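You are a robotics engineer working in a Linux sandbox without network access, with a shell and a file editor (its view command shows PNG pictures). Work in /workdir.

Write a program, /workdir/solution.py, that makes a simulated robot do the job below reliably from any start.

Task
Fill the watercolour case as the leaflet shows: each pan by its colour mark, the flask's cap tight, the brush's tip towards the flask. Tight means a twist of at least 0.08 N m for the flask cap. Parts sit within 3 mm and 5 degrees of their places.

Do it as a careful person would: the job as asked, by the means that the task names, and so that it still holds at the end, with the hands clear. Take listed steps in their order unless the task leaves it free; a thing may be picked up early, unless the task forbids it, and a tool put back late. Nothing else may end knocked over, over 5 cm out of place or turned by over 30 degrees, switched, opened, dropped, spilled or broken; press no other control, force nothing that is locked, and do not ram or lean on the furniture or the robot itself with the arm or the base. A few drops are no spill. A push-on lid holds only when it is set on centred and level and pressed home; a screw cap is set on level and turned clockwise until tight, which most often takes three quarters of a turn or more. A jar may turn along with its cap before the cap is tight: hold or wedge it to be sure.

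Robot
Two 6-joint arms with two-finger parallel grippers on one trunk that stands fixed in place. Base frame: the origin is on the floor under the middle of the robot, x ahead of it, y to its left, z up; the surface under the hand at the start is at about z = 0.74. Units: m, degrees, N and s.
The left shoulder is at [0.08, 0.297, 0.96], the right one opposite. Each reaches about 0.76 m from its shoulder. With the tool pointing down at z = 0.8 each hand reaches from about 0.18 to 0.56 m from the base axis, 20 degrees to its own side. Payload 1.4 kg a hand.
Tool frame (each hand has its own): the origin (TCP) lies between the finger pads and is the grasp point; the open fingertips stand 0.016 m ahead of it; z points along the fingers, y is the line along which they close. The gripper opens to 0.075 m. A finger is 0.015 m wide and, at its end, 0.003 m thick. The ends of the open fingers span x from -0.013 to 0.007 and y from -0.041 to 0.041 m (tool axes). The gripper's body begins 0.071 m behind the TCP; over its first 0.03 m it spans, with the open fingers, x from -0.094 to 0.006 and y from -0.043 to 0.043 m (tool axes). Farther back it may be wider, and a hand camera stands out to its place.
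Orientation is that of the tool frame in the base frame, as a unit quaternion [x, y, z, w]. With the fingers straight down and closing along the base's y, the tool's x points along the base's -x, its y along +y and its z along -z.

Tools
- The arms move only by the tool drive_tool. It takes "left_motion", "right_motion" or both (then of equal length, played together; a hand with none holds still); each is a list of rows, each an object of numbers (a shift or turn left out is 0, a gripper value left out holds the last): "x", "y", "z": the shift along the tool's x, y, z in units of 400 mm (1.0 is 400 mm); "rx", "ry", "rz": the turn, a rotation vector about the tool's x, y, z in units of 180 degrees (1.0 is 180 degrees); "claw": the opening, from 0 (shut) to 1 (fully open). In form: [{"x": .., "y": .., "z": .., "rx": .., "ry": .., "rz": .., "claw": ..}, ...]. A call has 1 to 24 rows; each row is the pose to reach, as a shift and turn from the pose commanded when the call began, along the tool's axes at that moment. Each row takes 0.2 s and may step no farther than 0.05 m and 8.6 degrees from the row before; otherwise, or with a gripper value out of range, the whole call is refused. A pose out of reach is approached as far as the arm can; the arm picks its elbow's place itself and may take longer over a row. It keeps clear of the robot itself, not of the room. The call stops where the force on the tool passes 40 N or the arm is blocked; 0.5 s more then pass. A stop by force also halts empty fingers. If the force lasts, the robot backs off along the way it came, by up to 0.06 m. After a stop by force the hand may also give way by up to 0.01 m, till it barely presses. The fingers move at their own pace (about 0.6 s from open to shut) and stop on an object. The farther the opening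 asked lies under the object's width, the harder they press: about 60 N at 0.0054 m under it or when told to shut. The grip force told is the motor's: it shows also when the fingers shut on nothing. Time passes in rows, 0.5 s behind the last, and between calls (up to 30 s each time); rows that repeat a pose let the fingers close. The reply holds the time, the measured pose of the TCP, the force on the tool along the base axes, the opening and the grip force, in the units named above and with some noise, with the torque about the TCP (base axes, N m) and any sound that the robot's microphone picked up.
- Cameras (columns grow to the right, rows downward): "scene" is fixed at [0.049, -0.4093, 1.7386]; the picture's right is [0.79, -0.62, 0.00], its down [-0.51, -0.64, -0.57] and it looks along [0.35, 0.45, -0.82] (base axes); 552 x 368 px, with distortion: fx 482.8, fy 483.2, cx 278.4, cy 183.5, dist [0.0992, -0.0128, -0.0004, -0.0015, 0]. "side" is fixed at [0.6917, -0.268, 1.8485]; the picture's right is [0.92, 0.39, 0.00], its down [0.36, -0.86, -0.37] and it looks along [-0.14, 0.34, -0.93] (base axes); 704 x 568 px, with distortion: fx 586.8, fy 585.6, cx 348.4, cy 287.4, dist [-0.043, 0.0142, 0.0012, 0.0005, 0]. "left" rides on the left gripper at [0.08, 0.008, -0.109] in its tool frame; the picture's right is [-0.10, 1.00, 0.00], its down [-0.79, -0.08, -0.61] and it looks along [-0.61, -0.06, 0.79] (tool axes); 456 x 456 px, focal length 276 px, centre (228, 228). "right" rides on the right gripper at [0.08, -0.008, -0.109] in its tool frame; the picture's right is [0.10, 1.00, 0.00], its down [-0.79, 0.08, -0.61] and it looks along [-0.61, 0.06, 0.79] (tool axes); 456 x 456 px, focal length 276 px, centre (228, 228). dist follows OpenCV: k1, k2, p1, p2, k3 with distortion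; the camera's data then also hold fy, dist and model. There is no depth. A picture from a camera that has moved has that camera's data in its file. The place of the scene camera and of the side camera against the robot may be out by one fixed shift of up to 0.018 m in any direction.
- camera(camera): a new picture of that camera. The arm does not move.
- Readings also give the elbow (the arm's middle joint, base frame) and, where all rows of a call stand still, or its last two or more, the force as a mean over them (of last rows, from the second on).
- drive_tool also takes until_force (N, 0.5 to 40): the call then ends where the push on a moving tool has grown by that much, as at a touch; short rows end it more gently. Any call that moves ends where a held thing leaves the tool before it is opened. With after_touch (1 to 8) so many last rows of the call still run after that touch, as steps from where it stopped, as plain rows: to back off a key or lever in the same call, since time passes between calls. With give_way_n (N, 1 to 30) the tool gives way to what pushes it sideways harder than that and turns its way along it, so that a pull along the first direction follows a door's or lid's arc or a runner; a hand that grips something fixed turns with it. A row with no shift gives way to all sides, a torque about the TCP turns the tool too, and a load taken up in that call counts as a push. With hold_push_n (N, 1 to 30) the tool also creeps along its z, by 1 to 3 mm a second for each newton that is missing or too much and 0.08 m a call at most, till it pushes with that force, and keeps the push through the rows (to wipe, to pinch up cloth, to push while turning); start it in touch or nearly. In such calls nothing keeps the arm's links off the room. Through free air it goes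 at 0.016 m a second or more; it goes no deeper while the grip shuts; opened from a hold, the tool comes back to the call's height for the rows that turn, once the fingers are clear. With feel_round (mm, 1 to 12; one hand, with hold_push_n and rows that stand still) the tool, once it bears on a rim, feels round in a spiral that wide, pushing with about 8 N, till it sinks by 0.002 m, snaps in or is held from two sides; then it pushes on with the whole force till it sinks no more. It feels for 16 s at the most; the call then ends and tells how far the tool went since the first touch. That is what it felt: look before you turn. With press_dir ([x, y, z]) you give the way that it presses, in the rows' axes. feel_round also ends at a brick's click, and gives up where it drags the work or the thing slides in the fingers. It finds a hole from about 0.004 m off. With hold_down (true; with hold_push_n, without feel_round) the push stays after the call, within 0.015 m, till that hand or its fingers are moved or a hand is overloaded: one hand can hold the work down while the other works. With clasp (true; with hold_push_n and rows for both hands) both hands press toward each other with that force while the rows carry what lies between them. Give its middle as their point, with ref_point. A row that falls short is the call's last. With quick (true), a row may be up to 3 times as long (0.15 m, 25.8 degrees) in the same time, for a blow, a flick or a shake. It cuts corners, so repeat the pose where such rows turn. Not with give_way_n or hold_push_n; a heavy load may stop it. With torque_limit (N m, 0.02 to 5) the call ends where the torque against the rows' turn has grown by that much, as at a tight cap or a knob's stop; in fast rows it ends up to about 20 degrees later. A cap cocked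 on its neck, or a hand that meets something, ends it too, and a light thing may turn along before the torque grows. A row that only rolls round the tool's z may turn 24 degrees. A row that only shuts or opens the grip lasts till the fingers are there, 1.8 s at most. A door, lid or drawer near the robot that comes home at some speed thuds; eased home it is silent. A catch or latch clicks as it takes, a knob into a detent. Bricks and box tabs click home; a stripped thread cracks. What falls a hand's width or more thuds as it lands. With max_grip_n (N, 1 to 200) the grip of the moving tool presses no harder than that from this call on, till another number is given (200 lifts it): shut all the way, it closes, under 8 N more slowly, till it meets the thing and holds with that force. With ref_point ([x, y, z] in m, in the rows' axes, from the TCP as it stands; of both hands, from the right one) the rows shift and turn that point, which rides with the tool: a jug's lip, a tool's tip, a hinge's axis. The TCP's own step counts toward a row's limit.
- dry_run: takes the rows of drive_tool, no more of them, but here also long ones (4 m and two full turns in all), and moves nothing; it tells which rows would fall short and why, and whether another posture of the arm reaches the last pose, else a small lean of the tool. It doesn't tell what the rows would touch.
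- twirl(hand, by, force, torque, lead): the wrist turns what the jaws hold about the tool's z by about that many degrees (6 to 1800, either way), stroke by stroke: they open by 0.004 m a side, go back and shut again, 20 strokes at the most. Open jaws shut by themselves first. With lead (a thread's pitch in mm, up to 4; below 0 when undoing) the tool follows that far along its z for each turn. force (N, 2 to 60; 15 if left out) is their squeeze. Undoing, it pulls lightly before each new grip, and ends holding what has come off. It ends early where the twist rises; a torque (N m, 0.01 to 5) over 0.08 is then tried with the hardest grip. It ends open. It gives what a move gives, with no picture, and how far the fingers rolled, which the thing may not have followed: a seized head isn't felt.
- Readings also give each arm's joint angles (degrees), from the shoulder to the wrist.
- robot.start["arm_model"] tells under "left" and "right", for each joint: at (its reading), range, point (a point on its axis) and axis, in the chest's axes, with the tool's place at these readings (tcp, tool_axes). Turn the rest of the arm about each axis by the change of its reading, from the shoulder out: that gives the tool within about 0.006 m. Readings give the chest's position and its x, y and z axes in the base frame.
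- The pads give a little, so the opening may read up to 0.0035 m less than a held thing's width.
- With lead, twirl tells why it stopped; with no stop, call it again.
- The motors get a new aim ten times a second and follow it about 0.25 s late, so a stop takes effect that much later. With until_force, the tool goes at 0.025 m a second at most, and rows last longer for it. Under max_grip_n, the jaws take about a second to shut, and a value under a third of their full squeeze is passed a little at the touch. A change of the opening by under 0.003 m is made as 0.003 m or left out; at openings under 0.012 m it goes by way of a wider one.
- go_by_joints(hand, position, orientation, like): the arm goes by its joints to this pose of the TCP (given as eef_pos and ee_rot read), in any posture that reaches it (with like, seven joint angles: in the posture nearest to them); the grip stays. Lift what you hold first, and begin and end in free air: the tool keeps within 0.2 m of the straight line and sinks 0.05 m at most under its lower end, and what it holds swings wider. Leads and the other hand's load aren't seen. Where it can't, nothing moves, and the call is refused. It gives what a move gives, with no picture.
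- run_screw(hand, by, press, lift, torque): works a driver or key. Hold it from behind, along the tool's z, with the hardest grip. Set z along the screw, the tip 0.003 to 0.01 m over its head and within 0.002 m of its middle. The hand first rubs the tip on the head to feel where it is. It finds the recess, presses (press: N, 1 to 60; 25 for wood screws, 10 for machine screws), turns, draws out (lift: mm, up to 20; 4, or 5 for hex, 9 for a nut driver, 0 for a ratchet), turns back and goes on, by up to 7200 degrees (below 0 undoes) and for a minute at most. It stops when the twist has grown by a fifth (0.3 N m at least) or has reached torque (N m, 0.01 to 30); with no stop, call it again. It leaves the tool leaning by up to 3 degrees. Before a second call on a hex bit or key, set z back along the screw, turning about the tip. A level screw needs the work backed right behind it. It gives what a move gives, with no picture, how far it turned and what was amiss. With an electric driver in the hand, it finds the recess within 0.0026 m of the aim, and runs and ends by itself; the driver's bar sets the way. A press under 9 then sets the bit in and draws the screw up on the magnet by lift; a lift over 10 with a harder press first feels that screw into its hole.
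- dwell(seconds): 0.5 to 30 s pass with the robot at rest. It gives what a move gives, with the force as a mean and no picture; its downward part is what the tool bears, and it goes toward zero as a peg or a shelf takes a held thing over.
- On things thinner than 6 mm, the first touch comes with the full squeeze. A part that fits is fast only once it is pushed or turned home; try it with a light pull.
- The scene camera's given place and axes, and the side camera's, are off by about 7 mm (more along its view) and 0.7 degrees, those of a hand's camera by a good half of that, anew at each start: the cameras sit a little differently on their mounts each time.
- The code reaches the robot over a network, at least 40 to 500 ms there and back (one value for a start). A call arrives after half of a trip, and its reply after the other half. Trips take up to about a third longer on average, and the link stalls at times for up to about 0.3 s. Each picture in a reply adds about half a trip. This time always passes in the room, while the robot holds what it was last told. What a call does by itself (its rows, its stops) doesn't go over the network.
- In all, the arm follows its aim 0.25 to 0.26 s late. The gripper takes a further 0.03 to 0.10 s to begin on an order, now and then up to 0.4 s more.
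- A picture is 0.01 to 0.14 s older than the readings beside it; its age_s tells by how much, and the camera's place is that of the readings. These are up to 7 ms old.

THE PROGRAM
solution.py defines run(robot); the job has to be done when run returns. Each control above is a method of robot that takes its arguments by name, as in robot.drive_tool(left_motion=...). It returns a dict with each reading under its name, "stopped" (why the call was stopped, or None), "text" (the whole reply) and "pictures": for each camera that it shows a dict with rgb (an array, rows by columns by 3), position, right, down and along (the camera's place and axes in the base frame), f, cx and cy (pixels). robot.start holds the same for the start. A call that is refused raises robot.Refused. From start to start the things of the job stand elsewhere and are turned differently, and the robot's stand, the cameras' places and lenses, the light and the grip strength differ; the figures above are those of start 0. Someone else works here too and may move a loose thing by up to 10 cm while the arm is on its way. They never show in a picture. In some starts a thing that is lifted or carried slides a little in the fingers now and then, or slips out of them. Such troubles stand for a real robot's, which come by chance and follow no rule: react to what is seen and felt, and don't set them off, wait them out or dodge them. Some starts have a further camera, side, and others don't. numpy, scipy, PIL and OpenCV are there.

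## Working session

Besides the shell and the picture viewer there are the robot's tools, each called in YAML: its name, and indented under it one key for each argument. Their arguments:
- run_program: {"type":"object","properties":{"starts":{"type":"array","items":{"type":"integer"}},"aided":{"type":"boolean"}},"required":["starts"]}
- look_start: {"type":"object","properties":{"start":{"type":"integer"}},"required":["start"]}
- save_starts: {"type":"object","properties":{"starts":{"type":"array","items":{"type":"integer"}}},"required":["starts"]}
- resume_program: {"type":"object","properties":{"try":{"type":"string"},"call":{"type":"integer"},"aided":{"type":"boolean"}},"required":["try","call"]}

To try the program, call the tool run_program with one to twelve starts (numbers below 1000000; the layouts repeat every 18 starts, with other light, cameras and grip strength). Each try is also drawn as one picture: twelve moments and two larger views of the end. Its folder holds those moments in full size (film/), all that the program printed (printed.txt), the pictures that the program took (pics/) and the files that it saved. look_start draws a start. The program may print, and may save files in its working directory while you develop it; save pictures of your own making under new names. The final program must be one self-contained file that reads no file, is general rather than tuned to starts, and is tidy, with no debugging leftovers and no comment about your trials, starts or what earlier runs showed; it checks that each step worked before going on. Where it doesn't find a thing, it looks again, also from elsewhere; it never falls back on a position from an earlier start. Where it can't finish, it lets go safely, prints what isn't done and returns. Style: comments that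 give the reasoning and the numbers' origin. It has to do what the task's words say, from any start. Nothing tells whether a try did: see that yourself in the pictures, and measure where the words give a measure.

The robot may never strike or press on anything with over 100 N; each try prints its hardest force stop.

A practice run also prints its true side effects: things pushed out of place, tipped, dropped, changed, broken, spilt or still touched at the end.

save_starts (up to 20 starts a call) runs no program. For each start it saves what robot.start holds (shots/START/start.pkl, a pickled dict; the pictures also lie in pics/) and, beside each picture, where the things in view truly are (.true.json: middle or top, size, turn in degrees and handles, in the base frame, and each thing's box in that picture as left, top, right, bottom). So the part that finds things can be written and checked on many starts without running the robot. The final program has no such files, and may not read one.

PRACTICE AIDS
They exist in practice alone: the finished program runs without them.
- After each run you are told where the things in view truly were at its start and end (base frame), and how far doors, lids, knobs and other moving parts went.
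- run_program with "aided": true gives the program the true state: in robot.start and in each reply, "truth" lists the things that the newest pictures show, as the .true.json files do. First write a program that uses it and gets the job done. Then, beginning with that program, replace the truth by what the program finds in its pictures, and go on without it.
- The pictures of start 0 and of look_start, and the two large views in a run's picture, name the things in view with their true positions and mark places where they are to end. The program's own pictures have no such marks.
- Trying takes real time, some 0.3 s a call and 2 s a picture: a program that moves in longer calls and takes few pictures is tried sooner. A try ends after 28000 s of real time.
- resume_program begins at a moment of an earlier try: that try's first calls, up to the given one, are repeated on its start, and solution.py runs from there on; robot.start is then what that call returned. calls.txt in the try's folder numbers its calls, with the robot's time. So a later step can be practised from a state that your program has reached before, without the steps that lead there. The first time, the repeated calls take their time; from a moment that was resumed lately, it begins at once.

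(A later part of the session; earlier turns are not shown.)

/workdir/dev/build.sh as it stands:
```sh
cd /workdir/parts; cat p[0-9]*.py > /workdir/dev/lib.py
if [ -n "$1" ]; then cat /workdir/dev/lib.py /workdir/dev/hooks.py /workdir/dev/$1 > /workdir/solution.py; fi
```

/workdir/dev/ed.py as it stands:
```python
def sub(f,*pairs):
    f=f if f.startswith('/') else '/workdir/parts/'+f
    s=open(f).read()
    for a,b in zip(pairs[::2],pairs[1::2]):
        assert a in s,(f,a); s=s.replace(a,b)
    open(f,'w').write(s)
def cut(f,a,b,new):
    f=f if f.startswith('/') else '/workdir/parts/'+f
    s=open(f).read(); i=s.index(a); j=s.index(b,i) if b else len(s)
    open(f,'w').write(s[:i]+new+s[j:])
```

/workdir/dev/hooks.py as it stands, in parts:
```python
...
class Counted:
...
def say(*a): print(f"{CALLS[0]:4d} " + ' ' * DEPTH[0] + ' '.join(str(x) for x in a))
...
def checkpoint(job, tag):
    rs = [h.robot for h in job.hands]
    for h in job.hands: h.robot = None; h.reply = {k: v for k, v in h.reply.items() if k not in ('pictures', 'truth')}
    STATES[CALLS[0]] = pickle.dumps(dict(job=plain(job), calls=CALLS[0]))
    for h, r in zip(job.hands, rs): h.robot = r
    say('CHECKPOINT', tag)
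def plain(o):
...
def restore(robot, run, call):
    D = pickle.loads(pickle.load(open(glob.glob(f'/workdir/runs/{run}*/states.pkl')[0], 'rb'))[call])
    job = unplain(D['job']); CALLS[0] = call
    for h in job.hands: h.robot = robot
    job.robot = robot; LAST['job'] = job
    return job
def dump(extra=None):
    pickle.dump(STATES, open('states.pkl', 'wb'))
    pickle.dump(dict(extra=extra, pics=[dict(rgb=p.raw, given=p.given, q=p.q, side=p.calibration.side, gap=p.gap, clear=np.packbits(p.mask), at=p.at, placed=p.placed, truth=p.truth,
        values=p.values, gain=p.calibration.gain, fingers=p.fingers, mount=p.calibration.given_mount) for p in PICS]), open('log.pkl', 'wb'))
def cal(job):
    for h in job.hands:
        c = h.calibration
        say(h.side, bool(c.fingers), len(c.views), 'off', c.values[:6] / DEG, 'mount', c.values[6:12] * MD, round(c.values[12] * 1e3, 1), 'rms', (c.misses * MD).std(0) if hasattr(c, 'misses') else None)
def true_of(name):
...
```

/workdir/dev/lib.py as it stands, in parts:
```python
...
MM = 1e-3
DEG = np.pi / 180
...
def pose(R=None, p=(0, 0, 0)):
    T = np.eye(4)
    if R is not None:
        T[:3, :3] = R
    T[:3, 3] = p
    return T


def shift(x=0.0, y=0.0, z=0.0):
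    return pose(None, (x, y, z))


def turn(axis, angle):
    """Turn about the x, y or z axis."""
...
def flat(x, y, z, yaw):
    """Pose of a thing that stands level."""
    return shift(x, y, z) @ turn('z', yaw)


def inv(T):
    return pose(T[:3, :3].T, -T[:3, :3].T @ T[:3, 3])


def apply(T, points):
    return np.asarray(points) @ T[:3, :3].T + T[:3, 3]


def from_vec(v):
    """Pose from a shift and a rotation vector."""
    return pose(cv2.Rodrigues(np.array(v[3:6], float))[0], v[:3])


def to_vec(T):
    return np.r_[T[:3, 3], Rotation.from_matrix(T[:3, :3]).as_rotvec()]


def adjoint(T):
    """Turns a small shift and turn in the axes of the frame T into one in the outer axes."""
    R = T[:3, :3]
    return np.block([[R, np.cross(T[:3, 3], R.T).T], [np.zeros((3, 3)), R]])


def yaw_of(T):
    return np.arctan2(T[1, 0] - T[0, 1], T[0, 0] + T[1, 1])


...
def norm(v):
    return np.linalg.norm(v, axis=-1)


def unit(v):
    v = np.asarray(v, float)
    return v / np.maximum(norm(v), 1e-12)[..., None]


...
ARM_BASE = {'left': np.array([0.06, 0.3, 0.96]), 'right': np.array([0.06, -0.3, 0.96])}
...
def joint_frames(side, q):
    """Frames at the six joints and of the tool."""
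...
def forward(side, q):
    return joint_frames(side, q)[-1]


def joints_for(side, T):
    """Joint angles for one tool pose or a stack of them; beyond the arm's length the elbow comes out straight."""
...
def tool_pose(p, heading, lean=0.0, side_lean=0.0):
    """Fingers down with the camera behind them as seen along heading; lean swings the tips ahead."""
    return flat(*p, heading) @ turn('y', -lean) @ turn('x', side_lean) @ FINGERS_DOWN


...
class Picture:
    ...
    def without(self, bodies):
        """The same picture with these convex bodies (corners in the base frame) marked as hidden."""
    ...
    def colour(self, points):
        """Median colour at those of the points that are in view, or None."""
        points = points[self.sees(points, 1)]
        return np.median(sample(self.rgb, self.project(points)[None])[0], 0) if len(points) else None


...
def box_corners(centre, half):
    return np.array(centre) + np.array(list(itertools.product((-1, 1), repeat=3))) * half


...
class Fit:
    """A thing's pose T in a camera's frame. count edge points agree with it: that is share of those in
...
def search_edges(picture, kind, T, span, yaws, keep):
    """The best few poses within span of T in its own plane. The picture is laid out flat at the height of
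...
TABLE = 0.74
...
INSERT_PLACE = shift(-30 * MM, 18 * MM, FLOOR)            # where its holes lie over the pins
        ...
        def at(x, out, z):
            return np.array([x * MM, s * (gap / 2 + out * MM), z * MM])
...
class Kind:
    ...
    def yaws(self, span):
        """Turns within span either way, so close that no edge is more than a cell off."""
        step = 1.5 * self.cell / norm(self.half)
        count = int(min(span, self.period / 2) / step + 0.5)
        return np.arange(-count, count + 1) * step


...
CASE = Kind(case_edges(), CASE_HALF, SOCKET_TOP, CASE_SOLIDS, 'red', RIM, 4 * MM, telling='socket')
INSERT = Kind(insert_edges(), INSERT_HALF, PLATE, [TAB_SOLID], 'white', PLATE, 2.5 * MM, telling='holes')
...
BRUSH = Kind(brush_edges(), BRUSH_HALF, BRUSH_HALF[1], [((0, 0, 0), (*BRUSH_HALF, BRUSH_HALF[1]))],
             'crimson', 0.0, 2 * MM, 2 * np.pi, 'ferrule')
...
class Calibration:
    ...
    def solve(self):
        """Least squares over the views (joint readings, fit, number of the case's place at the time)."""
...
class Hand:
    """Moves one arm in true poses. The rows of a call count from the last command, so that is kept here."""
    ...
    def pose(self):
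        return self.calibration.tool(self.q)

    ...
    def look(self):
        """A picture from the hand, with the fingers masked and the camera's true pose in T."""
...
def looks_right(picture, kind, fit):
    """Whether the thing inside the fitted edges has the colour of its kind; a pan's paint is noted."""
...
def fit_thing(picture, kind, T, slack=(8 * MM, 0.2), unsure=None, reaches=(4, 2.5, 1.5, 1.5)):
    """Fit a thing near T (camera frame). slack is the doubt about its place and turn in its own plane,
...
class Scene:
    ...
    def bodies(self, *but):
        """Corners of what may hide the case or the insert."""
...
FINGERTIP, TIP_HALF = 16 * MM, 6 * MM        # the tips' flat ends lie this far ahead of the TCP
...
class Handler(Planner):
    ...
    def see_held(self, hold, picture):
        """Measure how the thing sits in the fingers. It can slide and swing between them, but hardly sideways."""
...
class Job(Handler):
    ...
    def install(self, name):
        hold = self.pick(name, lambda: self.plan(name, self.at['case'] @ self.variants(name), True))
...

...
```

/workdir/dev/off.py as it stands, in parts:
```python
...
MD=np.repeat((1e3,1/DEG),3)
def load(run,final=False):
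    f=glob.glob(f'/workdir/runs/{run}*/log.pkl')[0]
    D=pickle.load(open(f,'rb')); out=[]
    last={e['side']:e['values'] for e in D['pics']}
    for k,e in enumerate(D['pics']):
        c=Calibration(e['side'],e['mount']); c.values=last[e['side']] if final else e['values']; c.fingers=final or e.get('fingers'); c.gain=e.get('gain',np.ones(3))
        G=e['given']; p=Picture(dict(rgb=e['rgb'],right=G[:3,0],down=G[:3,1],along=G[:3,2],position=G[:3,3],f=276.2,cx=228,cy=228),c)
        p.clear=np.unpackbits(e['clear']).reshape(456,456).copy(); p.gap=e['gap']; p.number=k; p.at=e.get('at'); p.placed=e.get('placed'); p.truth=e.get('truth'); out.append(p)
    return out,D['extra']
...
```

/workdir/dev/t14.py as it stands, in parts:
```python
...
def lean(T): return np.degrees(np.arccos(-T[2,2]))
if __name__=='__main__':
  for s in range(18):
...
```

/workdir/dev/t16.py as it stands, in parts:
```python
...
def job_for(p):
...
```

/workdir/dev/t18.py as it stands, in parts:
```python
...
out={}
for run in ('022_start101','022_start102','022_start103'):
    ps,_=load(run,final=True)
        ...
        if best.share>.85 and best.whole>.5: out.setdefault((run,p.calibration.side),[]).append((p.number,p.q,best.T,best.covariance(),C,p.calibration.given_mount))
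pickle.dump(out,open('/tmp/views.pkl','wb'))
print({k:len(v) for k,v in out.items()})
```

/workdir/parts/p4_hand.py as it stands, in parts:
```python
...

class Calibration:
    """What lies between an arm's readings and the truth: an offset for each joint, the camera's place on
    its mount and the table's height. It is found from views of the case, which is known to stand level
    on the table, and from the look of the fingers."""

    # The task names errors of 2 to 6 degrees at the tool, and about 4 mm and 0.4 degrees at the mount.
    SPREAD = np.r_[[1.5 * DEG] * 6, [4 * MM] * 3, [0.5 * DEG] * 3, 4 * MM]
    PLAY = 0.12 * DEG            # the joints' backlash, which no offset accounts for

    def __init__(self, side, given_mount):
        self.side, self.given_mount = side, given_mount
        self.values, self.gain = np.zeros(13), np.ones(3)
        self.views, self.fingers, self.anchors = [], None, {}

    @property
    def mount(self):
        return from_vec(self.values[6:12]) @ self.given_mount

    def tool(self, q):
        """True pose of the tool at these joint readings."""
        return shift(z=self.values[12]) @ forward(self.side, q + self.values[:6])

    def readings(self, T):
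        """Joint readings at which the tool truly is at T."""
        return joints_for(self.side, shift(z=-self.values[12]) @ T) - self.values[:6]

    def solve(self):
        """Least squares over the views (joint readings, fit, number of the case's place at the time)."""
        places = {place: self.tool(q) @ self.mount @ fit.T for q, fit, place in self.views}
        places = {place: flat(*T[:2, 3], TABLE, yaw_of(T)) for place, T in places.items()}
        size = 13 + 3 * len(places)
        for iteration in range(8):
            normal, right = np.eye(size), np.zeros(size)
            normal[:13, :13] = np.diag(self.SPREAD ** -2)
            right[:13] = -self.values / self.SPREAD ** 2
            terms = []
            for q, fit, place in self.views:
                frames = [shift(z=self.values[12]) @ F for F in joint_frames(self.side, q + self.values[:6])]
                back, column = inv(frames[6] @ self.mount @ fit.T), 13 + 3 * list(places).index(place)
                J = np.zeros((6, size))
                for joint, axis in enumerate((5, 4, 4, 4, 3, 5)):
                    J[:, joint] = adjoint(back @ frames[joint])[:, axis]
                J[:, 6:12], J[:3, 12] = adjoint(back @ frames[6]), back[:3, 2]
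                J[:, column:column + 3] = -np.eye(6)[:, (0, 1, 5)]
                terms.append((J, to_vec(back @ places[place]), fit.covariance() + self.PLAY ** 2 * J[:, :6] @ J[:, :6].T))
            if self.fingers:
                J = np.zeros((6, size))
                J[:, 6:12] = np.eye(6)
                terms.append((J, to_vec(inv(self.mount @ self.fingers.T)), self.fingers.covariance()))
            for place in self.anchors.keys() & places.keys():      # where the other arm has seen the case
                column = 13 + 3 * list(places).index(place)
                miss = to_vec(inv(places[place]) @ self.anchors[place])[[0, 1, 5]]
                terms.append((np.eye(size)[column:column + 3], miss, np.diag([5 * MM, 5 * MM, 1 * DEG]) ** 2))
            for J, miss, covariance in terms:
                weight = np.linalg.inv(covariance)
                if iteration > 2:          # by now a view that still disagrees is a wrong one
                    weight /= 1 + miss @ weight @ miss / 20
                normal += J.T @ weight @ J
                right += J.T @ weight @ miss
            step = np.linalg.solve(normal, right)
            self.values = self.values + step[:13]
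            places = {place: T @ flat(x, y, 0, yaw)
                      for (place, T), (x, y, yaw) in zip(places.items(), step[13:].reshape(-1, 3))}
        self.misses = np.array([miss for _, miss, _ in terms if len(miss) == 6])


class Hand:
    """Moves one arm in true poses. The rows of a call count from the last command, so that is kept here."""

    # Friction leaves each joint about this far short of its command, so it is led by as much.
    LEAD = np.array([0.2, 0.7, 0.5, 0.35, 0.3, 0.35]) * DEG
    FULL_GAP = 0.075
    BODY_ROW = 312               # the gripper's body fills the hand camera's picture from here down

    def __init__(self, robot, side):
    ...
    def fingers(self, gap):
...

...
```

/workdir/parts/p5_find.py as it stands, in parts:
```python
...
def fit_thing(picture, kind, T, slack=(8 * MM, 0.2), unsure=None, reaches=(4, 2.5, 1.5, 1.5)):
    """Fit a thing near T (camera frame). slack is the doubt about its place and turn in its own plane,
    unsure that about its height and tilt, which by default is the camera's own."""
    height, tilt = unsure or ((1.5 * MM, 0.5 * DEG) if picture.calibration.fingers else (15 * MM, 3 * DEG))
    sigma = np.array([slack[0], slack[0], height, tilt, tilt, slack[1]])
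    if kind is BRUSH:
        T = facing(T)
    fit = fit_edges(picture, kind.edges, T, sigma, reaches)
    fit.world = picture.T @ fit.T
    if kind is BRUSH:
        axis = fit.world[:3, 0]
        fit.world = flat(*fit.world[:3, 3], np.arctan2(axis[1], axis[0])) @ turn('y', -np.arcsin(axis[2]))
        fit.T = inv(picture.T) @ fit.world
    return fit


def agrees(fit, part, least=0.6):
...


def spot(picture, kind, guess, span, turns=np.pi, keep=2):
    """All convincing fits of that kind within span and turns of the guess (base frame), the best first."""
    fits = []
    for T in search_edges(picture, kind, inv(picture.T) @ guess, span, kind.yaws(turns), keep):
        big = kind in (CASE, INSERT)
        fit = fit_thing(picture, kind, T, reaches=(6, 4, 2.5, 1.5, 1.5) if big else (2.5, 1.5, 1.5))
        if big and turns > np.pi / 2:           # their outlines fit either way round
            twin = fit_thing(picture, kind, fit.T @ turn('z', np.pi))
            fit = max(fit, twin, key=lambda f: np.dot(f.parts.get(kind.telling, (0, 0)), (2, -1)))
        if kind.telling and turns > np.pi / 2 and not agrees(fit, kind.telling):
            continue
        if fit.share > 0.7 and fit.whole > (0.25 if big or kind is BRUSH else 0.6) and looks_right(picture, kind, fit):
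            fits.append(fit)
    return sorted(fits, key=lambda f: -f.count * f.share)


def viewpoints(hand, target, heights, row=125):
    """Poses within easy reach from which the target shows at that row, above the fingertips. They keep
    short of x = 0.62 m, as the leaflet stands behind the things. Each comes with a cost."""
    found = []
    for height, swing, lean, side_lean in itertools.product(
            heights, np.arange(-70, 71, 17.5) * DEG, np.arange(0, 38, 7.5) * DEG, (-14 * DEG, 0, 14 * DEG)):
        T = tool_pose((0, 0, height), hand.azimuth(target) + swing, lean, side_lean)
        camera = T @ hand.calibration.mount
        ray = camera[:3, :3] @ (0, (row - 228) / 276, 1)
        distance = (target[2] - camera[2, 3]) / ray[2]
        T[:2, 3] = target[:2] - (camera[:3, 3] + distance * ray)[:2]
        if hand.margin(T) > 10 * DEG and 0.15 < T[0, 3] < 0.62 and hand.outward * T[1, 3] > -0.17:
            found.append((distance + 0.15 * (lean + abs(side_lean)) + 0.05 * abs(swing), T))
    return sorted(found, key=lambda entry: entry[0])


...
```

```bash
cd /workdir/dev; cat > t19.py <<'E'
from off import *
V=pickle.load(open('/tmp/views.pkl','rb'))
V[('022_start101','left')]=[v for v in V[('022_start101','left')]]
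G={'o':[2.5*DEG]*6,'m':[4*MM]*3+[.5*DEG]*3,'z':[4*MM],'b':[12*MM]*2,'t':[1*DEG]*2,'r':[12*MM]*2,'w':[3*DEG]*3,'a':[3*DEG]*3,'e':[3*DEG]*3}
def run(key,mode):
    side=key[1]; views=V[key]; Cs={}
    for v in views: Cs.setdefault(tuple(np.round(v[4][:2,3],2)),v[4])
    ks=list(Cs); use='omz'+mode
    S=np.r_[np.concatenate([G[g] for g in use]),np.tile([.5*MM,.5*MM,.4*DEG],len(ks))]
    def split(x):
        P={g:np.zeros(len(G[g])) for g in G}; i=0
        for g in use: P[g]=x[i:i+len(G[g])]; i+=len(G[g])
        return P,x[i:].reshape(-1,3)
    def res(u,raw=False):
        P,D=split(u*S); r=[]
        for (n,q,T,cov,C,M) in views:
            k=ks.index(tuple(np.round(C[:2,3],2))); d=D[k]
            B=pose(None,ARM_BASE[side]); B=B@from_vec(np.r_[P['b'],P['z'],P['t'],0])@inv(B)
            F=forward(side,q+P['o']); A=turn('z',q[0])[:3,:3]
            F[:3,3]+=A[:,:2]@P['r']; F[:3,:3]=from_vec(np.r_[0,0,0,P['w']+A@P['a']])[:3,:3]@F[:3,:3]
            W=B@F@from_vec(np.r_[0,0,0,P['e']])@from_vec(P['m'])@M@T
            e=to_vec(inv(W)@Cs[ks[k]]@flat(d[0],d[1],0,d[2]))
            r.append(e if raw else np.linalg.solve(np.linalg.cholesky(cov+np.diag(np.repeat((.8*MM,.1*DEG),3))**2),e))
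        return np.array(r) if raw else np.r_[np.concatenate(r),u]
    s=least_squares(res,np.zeros(len(S)),loss='soft_l1',f_scale=2.,max_nfev=25); P,D=split(s.x*S)
    print(key[0][-3:],side[0],f'{mode:4s}',f'cost {s.cost:3.0f}',(1.48*np.median(abs(res(s.x,True)),0)*MD).round(1),*[g+str((P[g]/(MM if g in 'zbr' else DEG if g!='m' else MM))[:3 if g=='m' else 6].round(1)) for g in use])
if __name__=='__main__':
  for key in V:
    if key[0].endswith('102') and key[1]=='left': continue
    for mode in ('b','t','bt','r','rt','wt','btrwa'): run(key,mode)
E
time python t19.py; python - <<'E'
import sys; sys.path.insert(0,'/workdir/dev')
from off import *
for s in (0,1,5,9,13):
    d=pickle.load(open(f'/workdir/shots/{s}/start.pkl','rb'))
    for side in ('left','right'):
        T=pose(Rotation.from_quat(d[side+'_ee_rot']).as_matrix(),d[side+'_eef_pos'])
        print(s,side,(joints_for(side,T)/DEG).round(1),d[side+'_joint angles'],d['arm_model'][side]['point'][0],d['chest position'])
E
```

```text
101 r b    cost  85 [1.2 1.  0.9 0.2 0.1 0.2] o[ 0.4  0.   0.  -1.  -1.6 -1.3] m[-0.2  3.   3.1] z[0.8] b[-4.2  0.9]
101 r t    cost  61 [0.9 1.  0.8 0.1 0.1 0.1] o[ 0.7  0.5  0.3 -1.2 -1.2 -1.5] m[0.8 3.  2.3] z[1.] t[-0.2 -0.8]
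101 r bt   cost  45 [1.2 1.  0.5 0.1 0.1 0.1] o[ 0.3  1.1 -0.2 -1.2 -1.2 -1.4] m[-0.1  2.6  2.5] z[0.9] b[-5.5  0.7] t[-0.1 -0.9]
101 r r    cost  74 [1.3 0.6 0.9 0.2 0.2 0.2] o[ 0.3  0.4 -0.6 -0.8 -1.7 -1.2] m[-1.   3.7  1.3] z[-1.5] r[-4.8  3.3]
101 r rt   cost  40 [1.1 0.6 0.4 0.1 0.1 0.1] o[ 0.5  1.2 -0.8 -0.9 -1.2 -1.4] m[-0.9  3.2  0.6] z[-1.5] r[-5.5  1.8] t[-0.1 -0.8]
101 r wt   cost  42 [1.  0.6 0.6 0.1 0.1 0.1] o[ 0.6 -0.1 -0.3 -0.1 -1.1 -1.5] m[-1.2  3.   1.8] z[0.7] w[ 0.4 -1.  -0.1] t[-0.7  0.1]
101 r btrwa cost  29 [0.8 0.6 0.1 0.1 0.1 0.1] o[ 0.2  0.8 -0.6 -0.5 -0.7 -1.4] m[-1.   2.8  1.3] z[-0.2] b[-1.8  2.6] t[-0.3 -0.5] r[-3.3  0.1] w[ 0.3 -0.3 -0. ] a[-0.6 -0.2 -0. ]
101 l b    cost 208 [0.7 2.  0.9 0.2 0.2 0.2] o[-0.1  0.7 -0.7  4.4  0.5  2.2] m[-6.6  1.4  0.6] z[-5.] b[15.4  3.5]
101 l t    cost 243 [2.1 1.3 1.4 0.1 0.2 0.1] o[ 1.   3.1 -2.3  4.   0.2  2.2] m[-8.1  4.   2.1] z[0.] t[ 0.1 -1. ]
101 l bt   cost 184 [1.2 1.6 1.  0.2 0.2 0.1] o[ 0.   1.4 -0.9  4.2  0.2  2.3] m[-6.4  2.1  0.4] z[-4.3] b[14.3  3. ] t[ 0.2 -0.7]
101 l r    cost 261 [1.9 2.2 1.6 0.2 0.2 0.2] o[ 0.5  1.3 -1.2  4.2  0.6  2.1] m[-7.5  3.5  4.9] z[0.5] r[5.1 5.3]
101 l rt   cost 224 [2.1 1.8 1.4 0.2 0.2 0.1] o[ 0.2  2.4 -1.6  4.  -0.   2.4] m[-7.4  4.5  3.7] z[0.6] r[3.7 6.9] t[ 0.3 -0.9]
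101 l wt   cost 237 [2.1 1.5 1.6 0.1 0.2 0.1] o[ 1.   3.  -2.5  4.3  0.1  2.4] m[-8.4  4.8  2.5] z[0.4] w[-0.3  0.  -0.7] t[ 0.5 -1. ]
101 l btrwa cost 157 [1.  1.  0.6 0.1 0.2 0.2] o[-0.1  1.1 -1.6  5.4  0.1  2.4] m[-7.7  2.2 -2.3] z[-5.9] b[18.4 -2.5] t[ 1.  -0.1] r[-5.6  1.9] w[-0.6 -0.5  0.1] a[-0.  -0.4  0.1]
102 r b    cost  51 [0.9 1.3 0.8 0.1 0.1 0.2] o[-0.2  0.2  0.4  0.4  0.7 -3. ] m[ 0.2  0.7 -3.9] z[1.3] b[ 2.8 -4.5]
102 r t    cost  40 [0.9 1.3 0.4 0.1 0.1 0.1] o[-0.7  0.2  0.5  0.4  1.  -3.1] m[ 0.5  0.2 -3.5] z[1.9] t[-0.4 -0.3]
102 r bt   cost  37 [0.7 1.3 0.4 0.1 0.1 0.1] o[-0.3  0.3  0.3  0.5  1.  -3.2] m[ 0.2  0.4 -3.8] z[1.2] b[ 2.1 -4.1] t[-0.4 -0.3]
102 r r    cost  53 [0.9 1.3 0.8 0.1 0.1 0.2] o[-0.7  0.4  0.1  0.5  0.6 -3. ] m[-0.1  0.4 -4.3] z[1.] r[-1.6 -0.4]
102 r rt   cost  36 [0.7 1.1 0.5 0.1 0.1 0.1] o[-0.4  0.5  0.1  0.4  1.1 -3.2] m[-0.1 -0.2 -4.3] z[1.2] r[-1.7 -2.6] t[-0.4 -0.4]
102 r wt   cost  34 [0.6 0.8 0.6 0.1 0.1 0.1] o[-0.9  0.1  0.1  0.9  1.1 -3.3] m[-0.4 -0.1 -4.2] z[1.9] w[ 0.  -0.6  0.5] t[-0.5  0.1]
102 r btrwa cost  31 [0.6 0.9 0.5 0.1 0.1 0.1] o[-0.5  0.7 -0.1  0.8  1.2 -3.3] m[-0.1 -0.2 -5.4] z[0.6] b[ 4.2 -0.5] t[-0.1 -0.3] r[-3.3 -1. ] w[-0.5 -0.1  0.2] a[-0.  -0.6  0.2]
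103 r b    cost  67 [0.8 1.2 0.6 0.1 0.2 0.1] o[ 0.4 -0.2 -0.  -3.8 -1.3  0.5] m[ 1.5 -2.2 -4. ] z[0.5] b[-17.7   1.3]
103 r t    cost 169 [1.6 1.7 2.  0.1 0.3 0.1] o[ 1.1 -1.4  2.3 -4.8 -1.1  0.3] m[ 5.2 -0.4 -2.5] z[5.1] t[-0.1 -0. ]
103 r bt   cost  64 [0.7 1.2 0.7 0.1 0.2 0.1] o[ 0.3  0.4 -0.  -3.9 -1.3  0.5] m[ 1.6 -2.2 -4.4] z[0.2] b[-18.3   1.6] t[ 0.2 -0.5]
103 r r    cost  78 [1.5 1.3 0.8 0.1 0.2 0.1] o[ 0.4  0.1 -0.5 -3.6 -1.3  0.5] m[ 2.3 -0.2 -8.1] z[-3.] r[-14.7   7.1]
103 r rt   cost  77 [1.5 1.3 0.8 0.1 0.2 0.1] o[ 0.4  0.2 -0.5 -3.7 -1.4  0.5] m[ 2.3 -0.2 -8.3] z[-3.1] r[-14.7   7.4] t[ 0.2 -0.1]
103 r wt   cost 124 [0.7 0.9 2.1 0.1 0.2 0.1] o[ 1.3 -2.8  0.7 -1.7 -1.3  0.5] m[ 1.9 -0.1 -5.3] z[1.3] w[ 1.1 -2.3 -0.9] t[-0.9  2. ]
103 r btrwa cost  55 [0.8 0.9 0.4 0.1 0.2 0.1] o[ 0.4  0.5 -0.4 -3.2 -1.4  0.6] m[ 1.  -1.8 -5.8] z[-0.3] b[-14.2   3.2] t[-0.1 -0.4] r[-3.1  0.5] w[ 0.6  0.1 -0.1] a[-0.2 -0.5 -0.1]
103 l b    cost  39 [0.4 1.2 1.2 0.1 0.1 0.1] o[-0.2  0.   0.2  2.5  1.6  0.1] m[ 3.3  3.5 -1.6] z[-2.1] b[11.4 -0.4]
103 l t    cost  72 [1.6 0.9 1.3 0.2 0.1 0.1] o[ 0.5  1.5 -1.   2.4  1.4  0.2] m[ 0.7  4.2 -1.2] z[-1.3] t[-0.1 -0.6]
103 l bt   cost  33 [0.4 0.9 0.7 0.1 0.1 0.1] o[-0.2  0.3  0.1  2.4  1.4  0.2] m[ 3.4  3.7 -1.7] z[-1.9] b[10.7 -0.5] t[ 0.1 -0.4]
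103 l r    cost  61 [1.  1.2 1.5 0.1 0.1 0.1] o[-0.1  0.   0.2  2.4  1.6  0.1] m[2.  4.7 0.7] z[-0.5] r[6.  4.2]
103 l rt   cost  52 [0.7 1.  0.9 0.1 0.1 0.1] o[-0.1  0.6  0.1  2.3  1.4  0.2] m[2.2 5.1 0.2] z[-0.5] r[5.4 4.9] t[-0.  -0.6]
103 l wt   cost  67 [1.2 0.9 1.7 0.1 0.1 0.1] o[ 0.5  1.7 -0.4  1.6  1.4  0.2] m[ 1.7  4.5 -0.4] z[-2.] w[ 0.6  0.5 -0.4] t[-0.6 -1.1]
103 l btrwa cost  27 [0.6 0.8 0.4 0.1 0.1 0.1] o[-0.1  0.5 -0.1  2.9  1.3  0.2] m[ 3.   4.1 -3.2] z[-1.5] b[12.3 -4.7] t[ 0.3 -0.3] r[-2.5  0.9] w[-0.2  0.   0. ] a[ 0.2 -0.5  0. ]
0 left [ -7.8   2.3 107.1  70.2   0.4   7.8] [7.8, 2.3, 0.0, 107.1, 70.1, 90.3, 7.8] [0.06, 0.3, -0.0409] [-0.0, 0.0003, 0.9598]
0 right [-21.4   6.4 103.6  70.1  -0.7  21.3] [-21.4, 6.4, 0.0, 103.7, 70.0, 90.7, -21.3] [0.06, -0.3, -0.0409] [-0.0, 0.0003, 0.9598]
1 left [-41.4  11.7  83.6  84.4  -0.4  41.1] [41.3, 11.7, 0.0, 83.7, 84.4, 89.5, 41.1] [0.06, 0.3, -0.0409] [0.0002, -0.0, 0.9598]
1 right [ 41.7  11.9  87.6  80.3  -0.3 -41.5] [41.7, 12.0, 0.0, 87.5, 80.3, 90.3, 41.5] [0.06, -0.3, -0.0409] [0.0002, -0.0, 0.9598]
5 left [-19.   17.4  89.3  73.4  -0.5  18.9] [19.0, 17.4, 0.0, 89.3, 73.3, 89.5, 18.9] [0.06, 0.3, -0.0409] [0.0002, 0.0, 0.96]
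5 right [-32.6   5.5 104.3  70.   -0.6  32.3] [-32.5, 5.5, 0.0, 104.3, 70.0, 90.6, -32.4] [0.06, -0.3, -0.0409] [0.0002, 0.0, 0.96]
9 left [ 0.8 15.8 91.4 72.7 -0.3 -1.4] [-0.9, 15.7, 0.0, 91.4, 72.7, 89.6, -1.5] [0.06, 0.3, -0.0409] [0.0002, -0.0, 0.9599]
9 right [-21.1   6.4 103.   70.5  -0.5  21. ] [-21.1, 6.5, 0.0, 103.0, 70.4, 90.5, -21.0] [0.06, -0.3, -0.0409] [0.0002, -0.0, 0.9599]
13 left [-30.6  15.   92.2  72.6   0.3  30.6] [30.5, 14.9, 0.0, 92.2, 72.6, 90.3, 30.6] [0.06, 0.3, -0.0409] [-0.0001, -0.0003, 0.96]
13 right [ 18.6  17.1  89.7  73.8   0.3 -18.6] [18.6, 17.1, 0.0, 89.7, 73.9, 89.7, 18.6] [0.06, -0.3, -0.0409] [-0.0001, -0.0003, 0.96]
real	0m30.211s
user	0m30.289s
sys	0m0.064s
```

```bash
cd /workdir; python - <<'E'
import sys; sys.path.insert(0,'dev')
from ed import *
cut('p4_hand.py','class Calibration:','class Hand:','''class Calibration:
    """What lies between an arm's readings and the truth: an offset for each joint (6 values), the camera's
    place on its mount (6) and a shift and tilt of the arm's base (5). It is found from views of the case,
    which is known to stand level on the table, and from the look of the fingers."""

    # The task names errors of 2 to 6 degrees at the tool, and about 4 mm and 0.4 degrees at the mount.
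    SPREAD = np.r_[[1 * DEG] * 3, [2.5 * DEG] * 3, [4 * MM] * 3, [0.5 * DEG] * 3, [15 * MM] * 3, [0.6 * DEG] * 2]
    PLAY = 0.12 * DEG            # the joints' backlash, which no offset accounts for

    def __init__(self, side, given_mount):
        self.side, self.given_mount = side, given_mount
        self.values, self.gain = np.zeros(len(self.SPREAD)), np.ones(3)
        self.views, self.fingers, self.anchors = [], None, {}

    @property
    def mount(self):
        return from_vec(self.values[6:12]) @ self.given_mount

    @property
    def base(self):
        return shift(*ARM_BASE[self.side]) @ from_vec([*self.values[12:], 0]) @ shift(*-ARM_BASE[self.side])

    def tool(self, q):
        """True pose of the tool at these joint readings."""
        return self.base @ forward(self.side, q + self.values[:6])

    def readings(self, T):
        """Joint readings at which the tool truly is at T."""
        return joints_for(self.side, inv(self.base) @ T) - self.values[:6]

    def slopes(self, q, T):
        """How each value shifts and turns a frame T that rides on the camera, in that frame's axes."""
        frames = [inv(T) @ self.base @ F for F in joint_frames(self.side, q + self.values[:6])]
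        joints = [adjoint(F)[:, axis] for F, axis in zip(frames, (5, 4, 4, 4, 3, 5))]
        return np.column_stack([*joints, adjoint(frames[6]), adjoint(inv(T) @ shift(*ARM_BASE[self.side]))[:, :5]])

    def solve(self):
        """Least squares over the views (joint readings, fit, number of the case's place at the time)."""
        places = {place: self.tool(q) @ self.mount @ fit.T for q, fit, place in self.views}
        places = {place: flat(*T[:2, 3], TABLE, yaw_of(T)) for place, T in places.items()}
        count = len(self.values)
        unknowns = np.eye(count + 3 * len(places))
        own, of_place = unknowns[:count], dict(zip(places, unknowns[count:].reshape(-1, 3, len(unknowns))))
        usual = tool_pose((0.35, ARM_BASE[self.side][1], 0.8), 0.0)
        for iteration in range(8):
            terms = []          # slopes, what is missing, and its covariance
            for q, fit, place in self.views:
                T = self.tool(q) @ self.mount @ fit.T
                J = self.slopes(q, T)
                terms.append((J @ own - np.eye(6)[:, (0, 1, 5)] @ of_place[place], to_vec(inv(T) @ places[place]),
                              fit.covariance() + self.PLAY ** 2 * J[:, :6] @ J[:, :6].T))
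            if self.fingers:
                terms.append((own[6:12], to_vec(inv(self.mount @ self.fingers.T)), self.fingers.covariance()))
            for place in self.anchors.keys() & places.keys():      # where the other arm has seen the case
                terms.append((of_place[place], to_vec(inv(places[place]) @ self.anchors[place])[[0, 1, 5]],
                              np.diag([2 * MM, 2 * MM, 0.5 * DEG]) ** 2))
            # However the tool is turned from its reading, the task puts its place within some millimetres.
            q = joints_for(self.side, usual)
            terms.append((self.slopes(q, self.tool(q))[:3, :6] @ own[:6] + self.slopes(q, self.tool(q))[:3, 12:] @ own[12:],
                          (inv(self.tool(q)) @ usual)[:3, 3], np.eye(3) * (6 * MM) ** 2))
            normal = own.T @ np.diag(self.SPREAD ** -2 - 1) @ own + unknowns
            right = -own.T @ (self.values / self.SPREAD ** 2)
            for J, miss, covariance in terms:
                weight = np.linalg.inv(covariance)
                if iteration > 2:          # by now a view that still disagrees is a wrong one
                    weight /= 1 + miss @ weight @ miss / 20
                normal += J.T @ weight @ J
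                right += J.T @ weight @ miss
            step = np.linalg.solve(normal, right)
            self.values = self.values + own @ step
            for place, rows in of_place.items():
                x, y, yaw = rows @ step
                places[place] = places[place] @ flat(x, y, 0, yaw)


''')
sub('p4_hand.py',"""            terms.append((self.slopes(q, self.tool(q))[:3, :6] @ own[:6] + self.slopes(q, self.tool(q))[:3, 12:] @ own[12:],
                          (inv(self.tool(q)) @ usual)[:3, 3], np.eye(3) * (6 * MM) ** 2))
""","""            J = self.slopes(q, self.tool(q))[:3]
            J[:, 6:12] = 0
            terms.append((J @ own, (inv(self.tool(q)) @ usual)[:3, 3], np.eye(3) * (6 * MM) ** 2))
""")
sub('/workdir/dev/off.py',"c.values=last[e['side']] if final else e['values'];","c.values=last[e['side']] if final else e['values']; c.values=c.values if len(c.values)==17 else np.r_[c.values[:12],0,0,c.values[12],0,0];")
sub('/workdir/dev/hooks.py',"round(c.values[12] * 1e3, 1), 'rms', (c.misses * MD).std(0) if hasattr(c, 'misses') else None)","'base', c.values[12:] * MD[:5], 'rms', rms(c))",
 "def cal(job):","""def rms(c):
    out = []
    for place in {v[2] for v in c.views}:
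        Ts = [c.tool(q) @ c.mount @ f.T for q, f, pl in c.views if pl == place]
        e = np.array([to_vec(inv(flat(*Ts[0][:2, 3], TABLE, yaw_of(Ts[0]))) @ T) for T in Ts]); e[:, [0, 1, 5]] -= e[:, [0, 1, 5]].mean(0); out += list(e)
    return np.sqrt(np.mean(np.square(out), 0)) * MD if out else None
def cal(job):""",
 "    for h in job.hands: h.robot = robot\n","    for h in job.hands:\n        h.robot = robot; c = h.calibration\n        if len(c.values) == 13: c.values = np.r_[c.values[:12], 0, 0, c.values[12], 0, 0]\n")
E
sh dev/build.sh; cd dev; cat > t20.py <<'E'
from off import *
V=pickle.load(open('/tmp/views.pkl','rb'))
for key,views in V.items():
    c=Calibration(key[1],views[0][5]); ks=[]
    use=[v for v in views if v[0]>=16]
    for n,q,T,cov,C,M in use[:11]:
        k=tuple(np.round(C[:2,3],2))
        f=Fit(T); f.covariance=lambda cov=cov: cov
        c.views.append((q,f,k))
    t=time.time(); c.solve(); t=time.time()-t
    e=np.array([to_vec(inv(C)@c.tool(q)@c.mount@T) for n,q,T,cov,C,M in views])*MD
    w=np.array([(c.tool(q)@c.mount@T)[:2,3]-C[:2,3] for n,q,T,cov,C,M in views])*1e3
    print(key,len(use),(c.values[:6]/DEG).round(1),(c.values[6:9]/MM).round(1),(c.values[12:]*MD[:5]).round(1),'world',np.median(w,0).round(1),'mad',(1.48*np.median(abs(e-np.median(e,0)),0)).round(1),round(t,2))
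E
python t20.py
cat > /tmp/a.py <<'E'
import sys; sys.path.insert(0,'/workdir/dev')
from t16 import *
ps,_=load('022_start103')
for k in range(24,31):
    p=ps[k]; j=job_for(p); p.calibration.fingers=None
    G=inv(p.T)@j.at['case']
    out=[]
    for T in search_edges(p,CASE,G,0.04,CASE.yaws(8*DEG),2):
        fit=fit_thing(p,CASE,T,reaches=(6,4,2.5,1.5,1.5))
        out.append((round(fit.share,2),round(fit.whole,2),looks_right(p,CASE,fit),fit.colour.round(),(to_vec(inv(G)@fit.T)*MD).round(1)))
    print(k,p.calibration.side,out[:1])
E
python /tmp/a.py
```

```text
('022_start101', 'right') 18 [ 0.   0.3 -0.2 -0.8 -1.3 -1.4] [-0.7  2.9  3.7] [-4.6  2.9 -0.7 -0.3 -0.5] world [2.2 0.4] mad [1.5 0.5 0.7 0.1 0.2 0.2] 0.05
('022_start101', 'left') 13 [ 0.   0.7 -0.7  4.3  0.2  2.4] [-7.   1.2  2.3] [12.5 -0.2 -4.2  0.5 -0.3] world [-1.5 -4. ] mad [3.3 1.6 1.4 0.1 0.2 0.2] 0.05
('022_start102', 'right') 13 [-0.1  0.1  0.6  0.3  1.  -3.1] [ 1.2  0.7 -2.2] [ 4.3 -2.9  3.5 -0.4 -0.2] world [0.3 1.9] mad [1.8 1.3 0.4 0.1 0.1 0.3] 0.05
('022_start102', 'left') 15 [-0.1  0.1  0.4  0.4  0.4 -1.4] [-4.6  0.3  0.9] [ 3.5 -2.2  2.1  0.1 -0.3] world [ 1.1 -2.4] mad [1.1 1.8 0.5 0.1 0.  0.3] 0.05
('022_start103', 'right') 14 [ 0.1 -0.  -0.3 -3.5 -1.2  0.3] [ 2.1 -2.4 -2.4] [-15.2   2.9   0.8  -0.2  -0.3] world [ 4.5 -0.5] mad [2.3 2.1 1.  0.1 0.2 0.1] 0.05
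('022_start103', 'left') 13 [-0.1 -0.1  0.1  2.6  1.4  0.2] [ 2.4  3.6 -0.3] [ 9.1 -3.8 -2.7  0.3 -0.2] world [ 0.  -3.1] mad [1.2 0.8 1.  0.1 0.1 0.2] 0.05
24 left [(0.44, np.float64(0.37), np.True_, array([153., 120.,  81.], dtype=float32), array([18.4, 15.2, -1.5,  2.2,  1.6, -0.3]))]
25 left [(0.65, np.float64(0.65), np.True_, array([144., 113.,  77.], dtype=float32), array([21.4, 17.2,  3. , -1. ,  1.8, -0.6]))]
26 left [(0.55, np.float64(0.55), np.True_, array([146., 114.,  77.], dtype=float32), array([13.5, 23.6, -8.2,  1.6,  1.7,  0.3]))]
27 left [(0.61, np.float64(0.6), np.True_, array([145., 114.,  77.], dtype=float32), array([15.6, 19.7,  3.4,  0. ,  2.3,  0.3]))]
28 left [(0.64, np.float64(0.64), np.True_, array([146., 113.,  76.], dtype=float32), array([19.7,  7.5,  9.7,  2.3,  1. ,  0.1]))]
29 left [(0.51, np.float64(0.51), np.True_, array([153., 120.,  81.], dtype=float32), array([ 8.3, 15. ,  0.3,  2.2,  0.5,  0.2]))]
30 left [(0.39, np.float64(0.39), np.True_, array([143., 113.,  77.], dtype=float32), array([11.6, 22.9,  3.9,  1.1, -1.7,  3.7]))]
```

```bash
cd /workdir; python - <<'E'
import sys; sys.path.insert(0,'dev')
from ed import *
cut('p5_find.py','def spot(picture','def viewpoints','''def spot(picture, kind, guess, span, turns=np.pi, keep=2):
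    """All convincing fits of that kind within span and turns of the guess (base frame), the best first."""
    fits, big, mount = [], kind in (CASE, INSERT), picture.calibration.mount
    # Till an arm has seen the case, its tool may be tilted by more than a fit bridges.
    tilts = [(0, 0)] if picture.calibration.views else itertools.product((0, -4 * DEG, 4 * DEG), repeat=2)
    for tilt in tilts:
        camera = picture.T @ inv(mount) @ from_vec((0, 0, 0, *tilt, 0)) @ mount
        for T in search_edges(picture, kind, inv(camera) @ guess, span, kind.yaws(turns), keep):
            fit = fit_thing(picture, kind, T, reaches=(10, 6, 4, 2.5, 1.5, 1.5) if big else (2.5, 1.5, 1.5))
            if big and turns > np.pi / 2:           # their outlines fit either way round
                twin = fit_thing(picture, kind, fit.T @ turn('z', np.pi))
                fit = max(fit, twin, key=lambda f: np.dot(f.parts.get(kind.telling, (0, 0)), (2, -1)))
            if kind.telling and turns > np.pi / 2 and not agrees(fit, kind.telling):
                continue
            if fit.share > 0.7 and fit.whole > (0.25 if big or kind is BRUSH else 0.6) and looks_right(picture, kind, fit):
                fits.append(fit)
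        if any(fit.share > 0.9 for fit in fits):
            break
    return sorted(fits, key=lambda f: -f.count * f.share)


''')
sub('p5_find.py',"if picture.calibration.fingers else (15 * MM, 3 * DEG))","if len(picture.calibration.views) > 3 else (15 * MM, 3 * DEG))")
sub('/workdir/dev/off.py',"c.gain=","c.views=[None]*7 if c.fingers else []; c.gain=")
E
sh dev/build.sh; cd dev; cat > t21.py <<'E'
from t16 import *
V=pickle.load(open('/tmp/views.pkl','rb')); rng=np.random.default_rng(0)
for run in ('022_start101','022_start102','022_start103'):
    ps,_=load(run)
    for side in ('left','right'):
        views=V[(run,side)]; res=[]; t=time.time()
        for n,q,T,cov,C,M in views[:9]:
            p=ps[n]; c=p.calibration; c.views=[]; c.fingers=None; c.values=np.zeros(17); row=''
            for err in (None,6,8):
                if err:   # make the read pose differ from the true one by a turn about the TCP
                    tool=C@inv(T)@inv(M); ax=unit(rng.normal(size=3)*(1,1,.5))
                    p.q=joints_for(side,tool@from_vec(np.r_[rng.normal(size=3)*4*MM,ax*err*DEG])@from_vec(np.r_[rng.normal(size=3)*3*MM,0,0,0]))
                f=spot(p,CASE,C@flat(*rng.normal(size=2)*8*MM,0,rng.normal()*2*DEG),0.05 if n>=16 else 0.3,10*DEG if n>=16 else np.pi,2)
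                row+='.' if not f else ('Y' if norm((inv(T)@f[0].T)[:3,3])<3*MM else 'x' if f[0].share<=.8 else 'X')
            res.append(f'{n}:{row}')
        print(run,side,*res,round(time.time()-t))
E
python t21.py
```

```text
022_start101 left 11:xxx 12:YY. 15:YYY 25:YYY 26:YYY 27:.YY 28:.Y. 29:YYY 30:.YY 8
022_start101 right 3:YYY 4:YYY 7:YYY 16:YYY 17:YYY 18:YYY 19:YYY 20:YYY 21:YYY 4
022_start102 left 11:YYY 12:YYY 15:YYY 16:YYY 17:YYY 18:Y.Y 19:YYY 20:YYY 21:YYY 3
022_start102 right 3:... 4:YYY 7:YYY 24:YYY 25:YXY 26:YYY 27:YYY 28:Y.Y 29:YYY 6
022_start103 left 11:YYY 15:YYY 24:.YY 25:YYx 26:YYY 27:YYY 28:YYY 29:YYY 30:YY. 4
022_start103 right 4:YYY 7:... 16:YYY 17:YYY 18:YYY 19:YYY 20:YYY 21:YYY 22:YYY 6
```

```bash
cd /workdir; awk '/> achieve green/{f=1} f' runs/022_start102/printed.txt | head -42 | cut -c1-150; grep -E "tip_in" runs/022_start102/printed.txt | cut -c1-140 | awk 'NR<8 || NR>20'
```

```text
 259 > achieve green
 259  > install green
 259   > pick green 
 262     see p75 green 20.0m 209.4m = True (328.3,-318.5,-0.1,150.4)true(334,-321,0,-30,t0)
 265     settle right (326.6,-317.6,22.2,-29.6) = 0.2m [-0.   0.1 -0.2]
 266     close_on <green right w32 lean10 c0.5 gap30.8> = True 
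 268     see_held <green right w32 lean10 c0.5 gap30.8> p76 = fit42/1.00 [ 0.9 -0.  -0.6  0.2 -0.2  0.3]
 268   < pick = <green right w32 lean10 c0.5 gap30.8> 
 268   > put_in <green right w32 lean10 c0.5 gap30.8>
 270     carry <green right w32 lean10 c0.5 gap30.8> (350.9,6.5,36.4,-62.4) = True 
 271     see_held <green right w32 lean10 c0.5 gap30.8> p77 = fit42/1.00 [-0.3  0.  -0.3 -0.   0.4 -0.1]
 271     see_base p77 (-48.0,-7.0,-727.6,0.0) = True (381.8,-29.2,-0.5,-62.0)true(384,-33,0,-62,t0)
 271     aim <green right w32 lean10 c0.5 gap30.8> (-48.0,-7.0,-727.6,0.0) 24.0m = True 
 272     settle right (354.1,7.7,47.5,83.1) = 1.1m [-1.1  0.1 -0. ]
 275     tip_in <green right w32 lean10 c0.5 gap30.8> (353.1,9.9,11.9,-62.0) = False [ 0.  -0.5  7.8  0.1  0.6 -0.3]
 277     see_held <green right w32 lean10 c0.5 gap30.8> p78 = fit42/1.00 [-0.   0.   0.  -0.1  0.1 -0.1]
 277     see_base p78 (-48.0,-7.0,-727.6,0.0) = True (382.2,-29.1,0.4,-62.1)true(384,-33,0,-62,t0)
 277     aim <green right w32 lean10 c0.5 gap30.8> (-48.0,-7.0,-727.6,0.0) 24.0m = True 
 281     settle right (354.5,7.9,48.4,83.8) = 2.4m [-1.3 -1.5 -1.5]
 284     tip_in <green right w32 lean10 c0.5 gap30.8> (353.5,10.1,12.8,-62.1) = False [-0.3 -1.   7.1 -0.   0.6 -0.1]
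 286     see_held <green right w32 lean10 c0.5 gap30.8> p79 = fit42/1.00 [-0.1 -0.  -0.   0.1  0.2  0.1]
 286     see_base p79 (-48.0,-7.0,-727.6,0.0) = True (382.3,-28.8,0.0,-62.1)true(384,-33,0,-62,t0)
 286     aim <green right w32 lean10 c0.5 gap30.8> (-48.0,-7.0,-727.6,0.0) 24.0m = True 
 290     settle right (354.7,8.2,48.0,83.7) = 0.9m [0.1 0.2 0.9]
 293     tip_in <green right w32 lean10 c0.5 gap30.8> (353.7,10.3,12.4,-62.1) = False [-0.6  0.8  7.5  0.3  0.3 -0.2]
 294    > put_back <green right w32 lean10 c0.5 gap30.8>
 295      carry <green right w32 lean10 c0.5 gap30.8> (290.0,120.0,20.0,-60.0) = True 
 298    < put_back = None 
 298   < put_in = False 
 298  < install = False 
 298  > install green
 298   > pick green 
 300     see p80 green 20.0m 209.4m = True (291.0,121.5,3.0,-60.2)true(291,118,0,120,t0)
 304     settle right (292.0,119.9,25.3,119.8) = 0.9m [-0.1 -0.2 -0.9]
 305     close_on <green right w32 lean10 c0.5 gap30.8> = True 
 307     see_held <green right w32 lean10 c0.5 gap30.8> p81 = fit41/0.98 [-2.  -0.  -0.2 -0.1  1.  -0.1]
 307   < pick = <green right w32 lean10 c0.5 gap30.8> 
 307   > put_in <green right w32 lean10 c0.5 gap30.8>
 308     carry <green right w32 lean10 c0.5 gap30.8> (353.7,10.3,36.4,-62.1) = True 
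 309     see_held <green right w32 lean10 c0.5 gap30.8> p82 = fit42/1.00 [ 0.1 -0.  -0.  -0.  -1.  -0. ]
 309     see_base p82 (-48.0,-7.0,-727.6,0.0) = True (382.4,-30.1,-0.6,-62.3)true(384,-33,0,-62,t0)
 309     aim <green right w32 lean10 c0.5 gap30.8> (-48.0,-7.0,-727.6,0.0) 24.0m = True 
 167     tip_in <yellow right w21 lean10 c0.2 gap20.0> (381.6,63.5,12.5,-62.1) = True [ 0.1 -0.7  2.9  0.2  0.3 -0. ]
 185     tip_in <orange left w21 lean0 c0.0 gap20.0> (396.5,30.1,11.9,117.8) = True [ 0.2  0.5  3.9  0.4 -0.3  0. ]
 206     tip_in <red left w21 lean0 c0.0 gap20.0> (413.6,-2.1,12.8,-62.1) = True [-1.1 -1.   0.1  0.7 -0.3 -0. ]
 229     tip_in <purple right w21 lean5 c0.1 gap20.0> (430.6,-31.8,11.7,-62.0) = True [ 0.8 -0.   2.1  0.5  0.3  0.2]
 249     tip_in <blue left w21 lean0 c0.0 gap20.0> (334.7,38.5,11.4,-62.0) = False [ 0.5 -1.1  5.5  0.3  0.1  0.2]
 256     tip_in <blue left w21 lean0 c0.0 gap20.0> (333.8,39.1,12.6,-61.7) = True [ 1.5 -0.   2.1 -0.6 -0.2  0.2]
 275     tip_in <green right w32 lean10 c0.5 gap30.8> (353.1,9.9,11.9,-62.0) = False [ 0.  -0.5  7.8  0.1  0.6 -0.3]
 440     tip_in <green right w32 lean10 c0.5 gap30.8> (354.1,9.8,12.5,-61.8) = False [-1.6 -0.5  6.8  0.2  1.  -0.4]
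 459     tip_in <green right w32 lean10 c0.5 gap30.8> (354.7,9.1,11.7,-62.0) = False [ 0.5  0.7  7.4  0.3 -0.  -0. ]
 467     tip_in <green right w32 lean10 c0.5 gap30.8> (354.5,9.8,12.6,-61.9) = True [ 1.6 -1.8  2.3 -0.2 -0.  -0.1]
 490     tip_in <brown right w32 lean5 c0.4 gap30.8> (369.4,-22.7,11.2,-62.1) = True [ 0.6  0.1  2.  -0.6 -0.3 -0.1]
 513     tip_in <black left w21 lean5 c0.1 gap20.0> (385.8,-57.1,12.5,117.9) = True [ 0.8 -0.5  3.2 -0.3  0.2 -0.1]
 535     tip_in <flask right w32 lean0 c0.0 gap31.3> (450.6,-94.3,11.5,118.3) = True [-1.8  2.   0.7  0.1  0.6 -0.2]
```

```bash
cd /workdir; cat > dev/x9.py <<'E'
_move = Hand.move
def probe(self, *goals, **k):
    r = _move(self, *goals, **k)
    if LAST.get('probe'):
        job, hold, goal = LAST['probe']
        p = self.look()
        f = fit_thing(p.without(job.bodies('insert', hold.name) + [apply(hold.pose, box_corners(*hold.kind.solids[0]))]), INSERT, inv(p.T) @ job.at['insert'], unsure=(3 * MM, 1 * DEG))
        place = inv(INSERT_PLACE) @ inv(job.at['case']) @ goal
        h = copy.copy(hold); g = job.see_held(h, p)
        say('   stage p', p.number, 'cmd', to_vec(inv(goal) @ goals[-1] @ inv(hold.grasp)) * MD, 'read', to_vec(inv(goal) @ hold.pose) * MD, 'seen', to_vec(inv(f.world @ place) @ h.pose) * MD, self.reply[self.side + '_ft_force'])
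    return r
Hand.move = probe
_tip = Job.tip_in
def tip(self, hold, goal):
    LAST['probe'] = (self, hold, goal); say('tips at', apply(hold.grasp, [(6 * MM, 0, FINGERTIP), (-6 * MM, 0, FINGERTIP)])[:, 2] * 1e3)
    r = _tip(self, hold, goal); LAST['probe'] = None
    return r
Job.tip_in = tip
def run(robot):
    try:
        job = restore(Counted(robot), '022_start102', 259)
        job.install('green')
    finally: dump()
E
sh dev/build.sh x9.py
```

```text
(no output)
```

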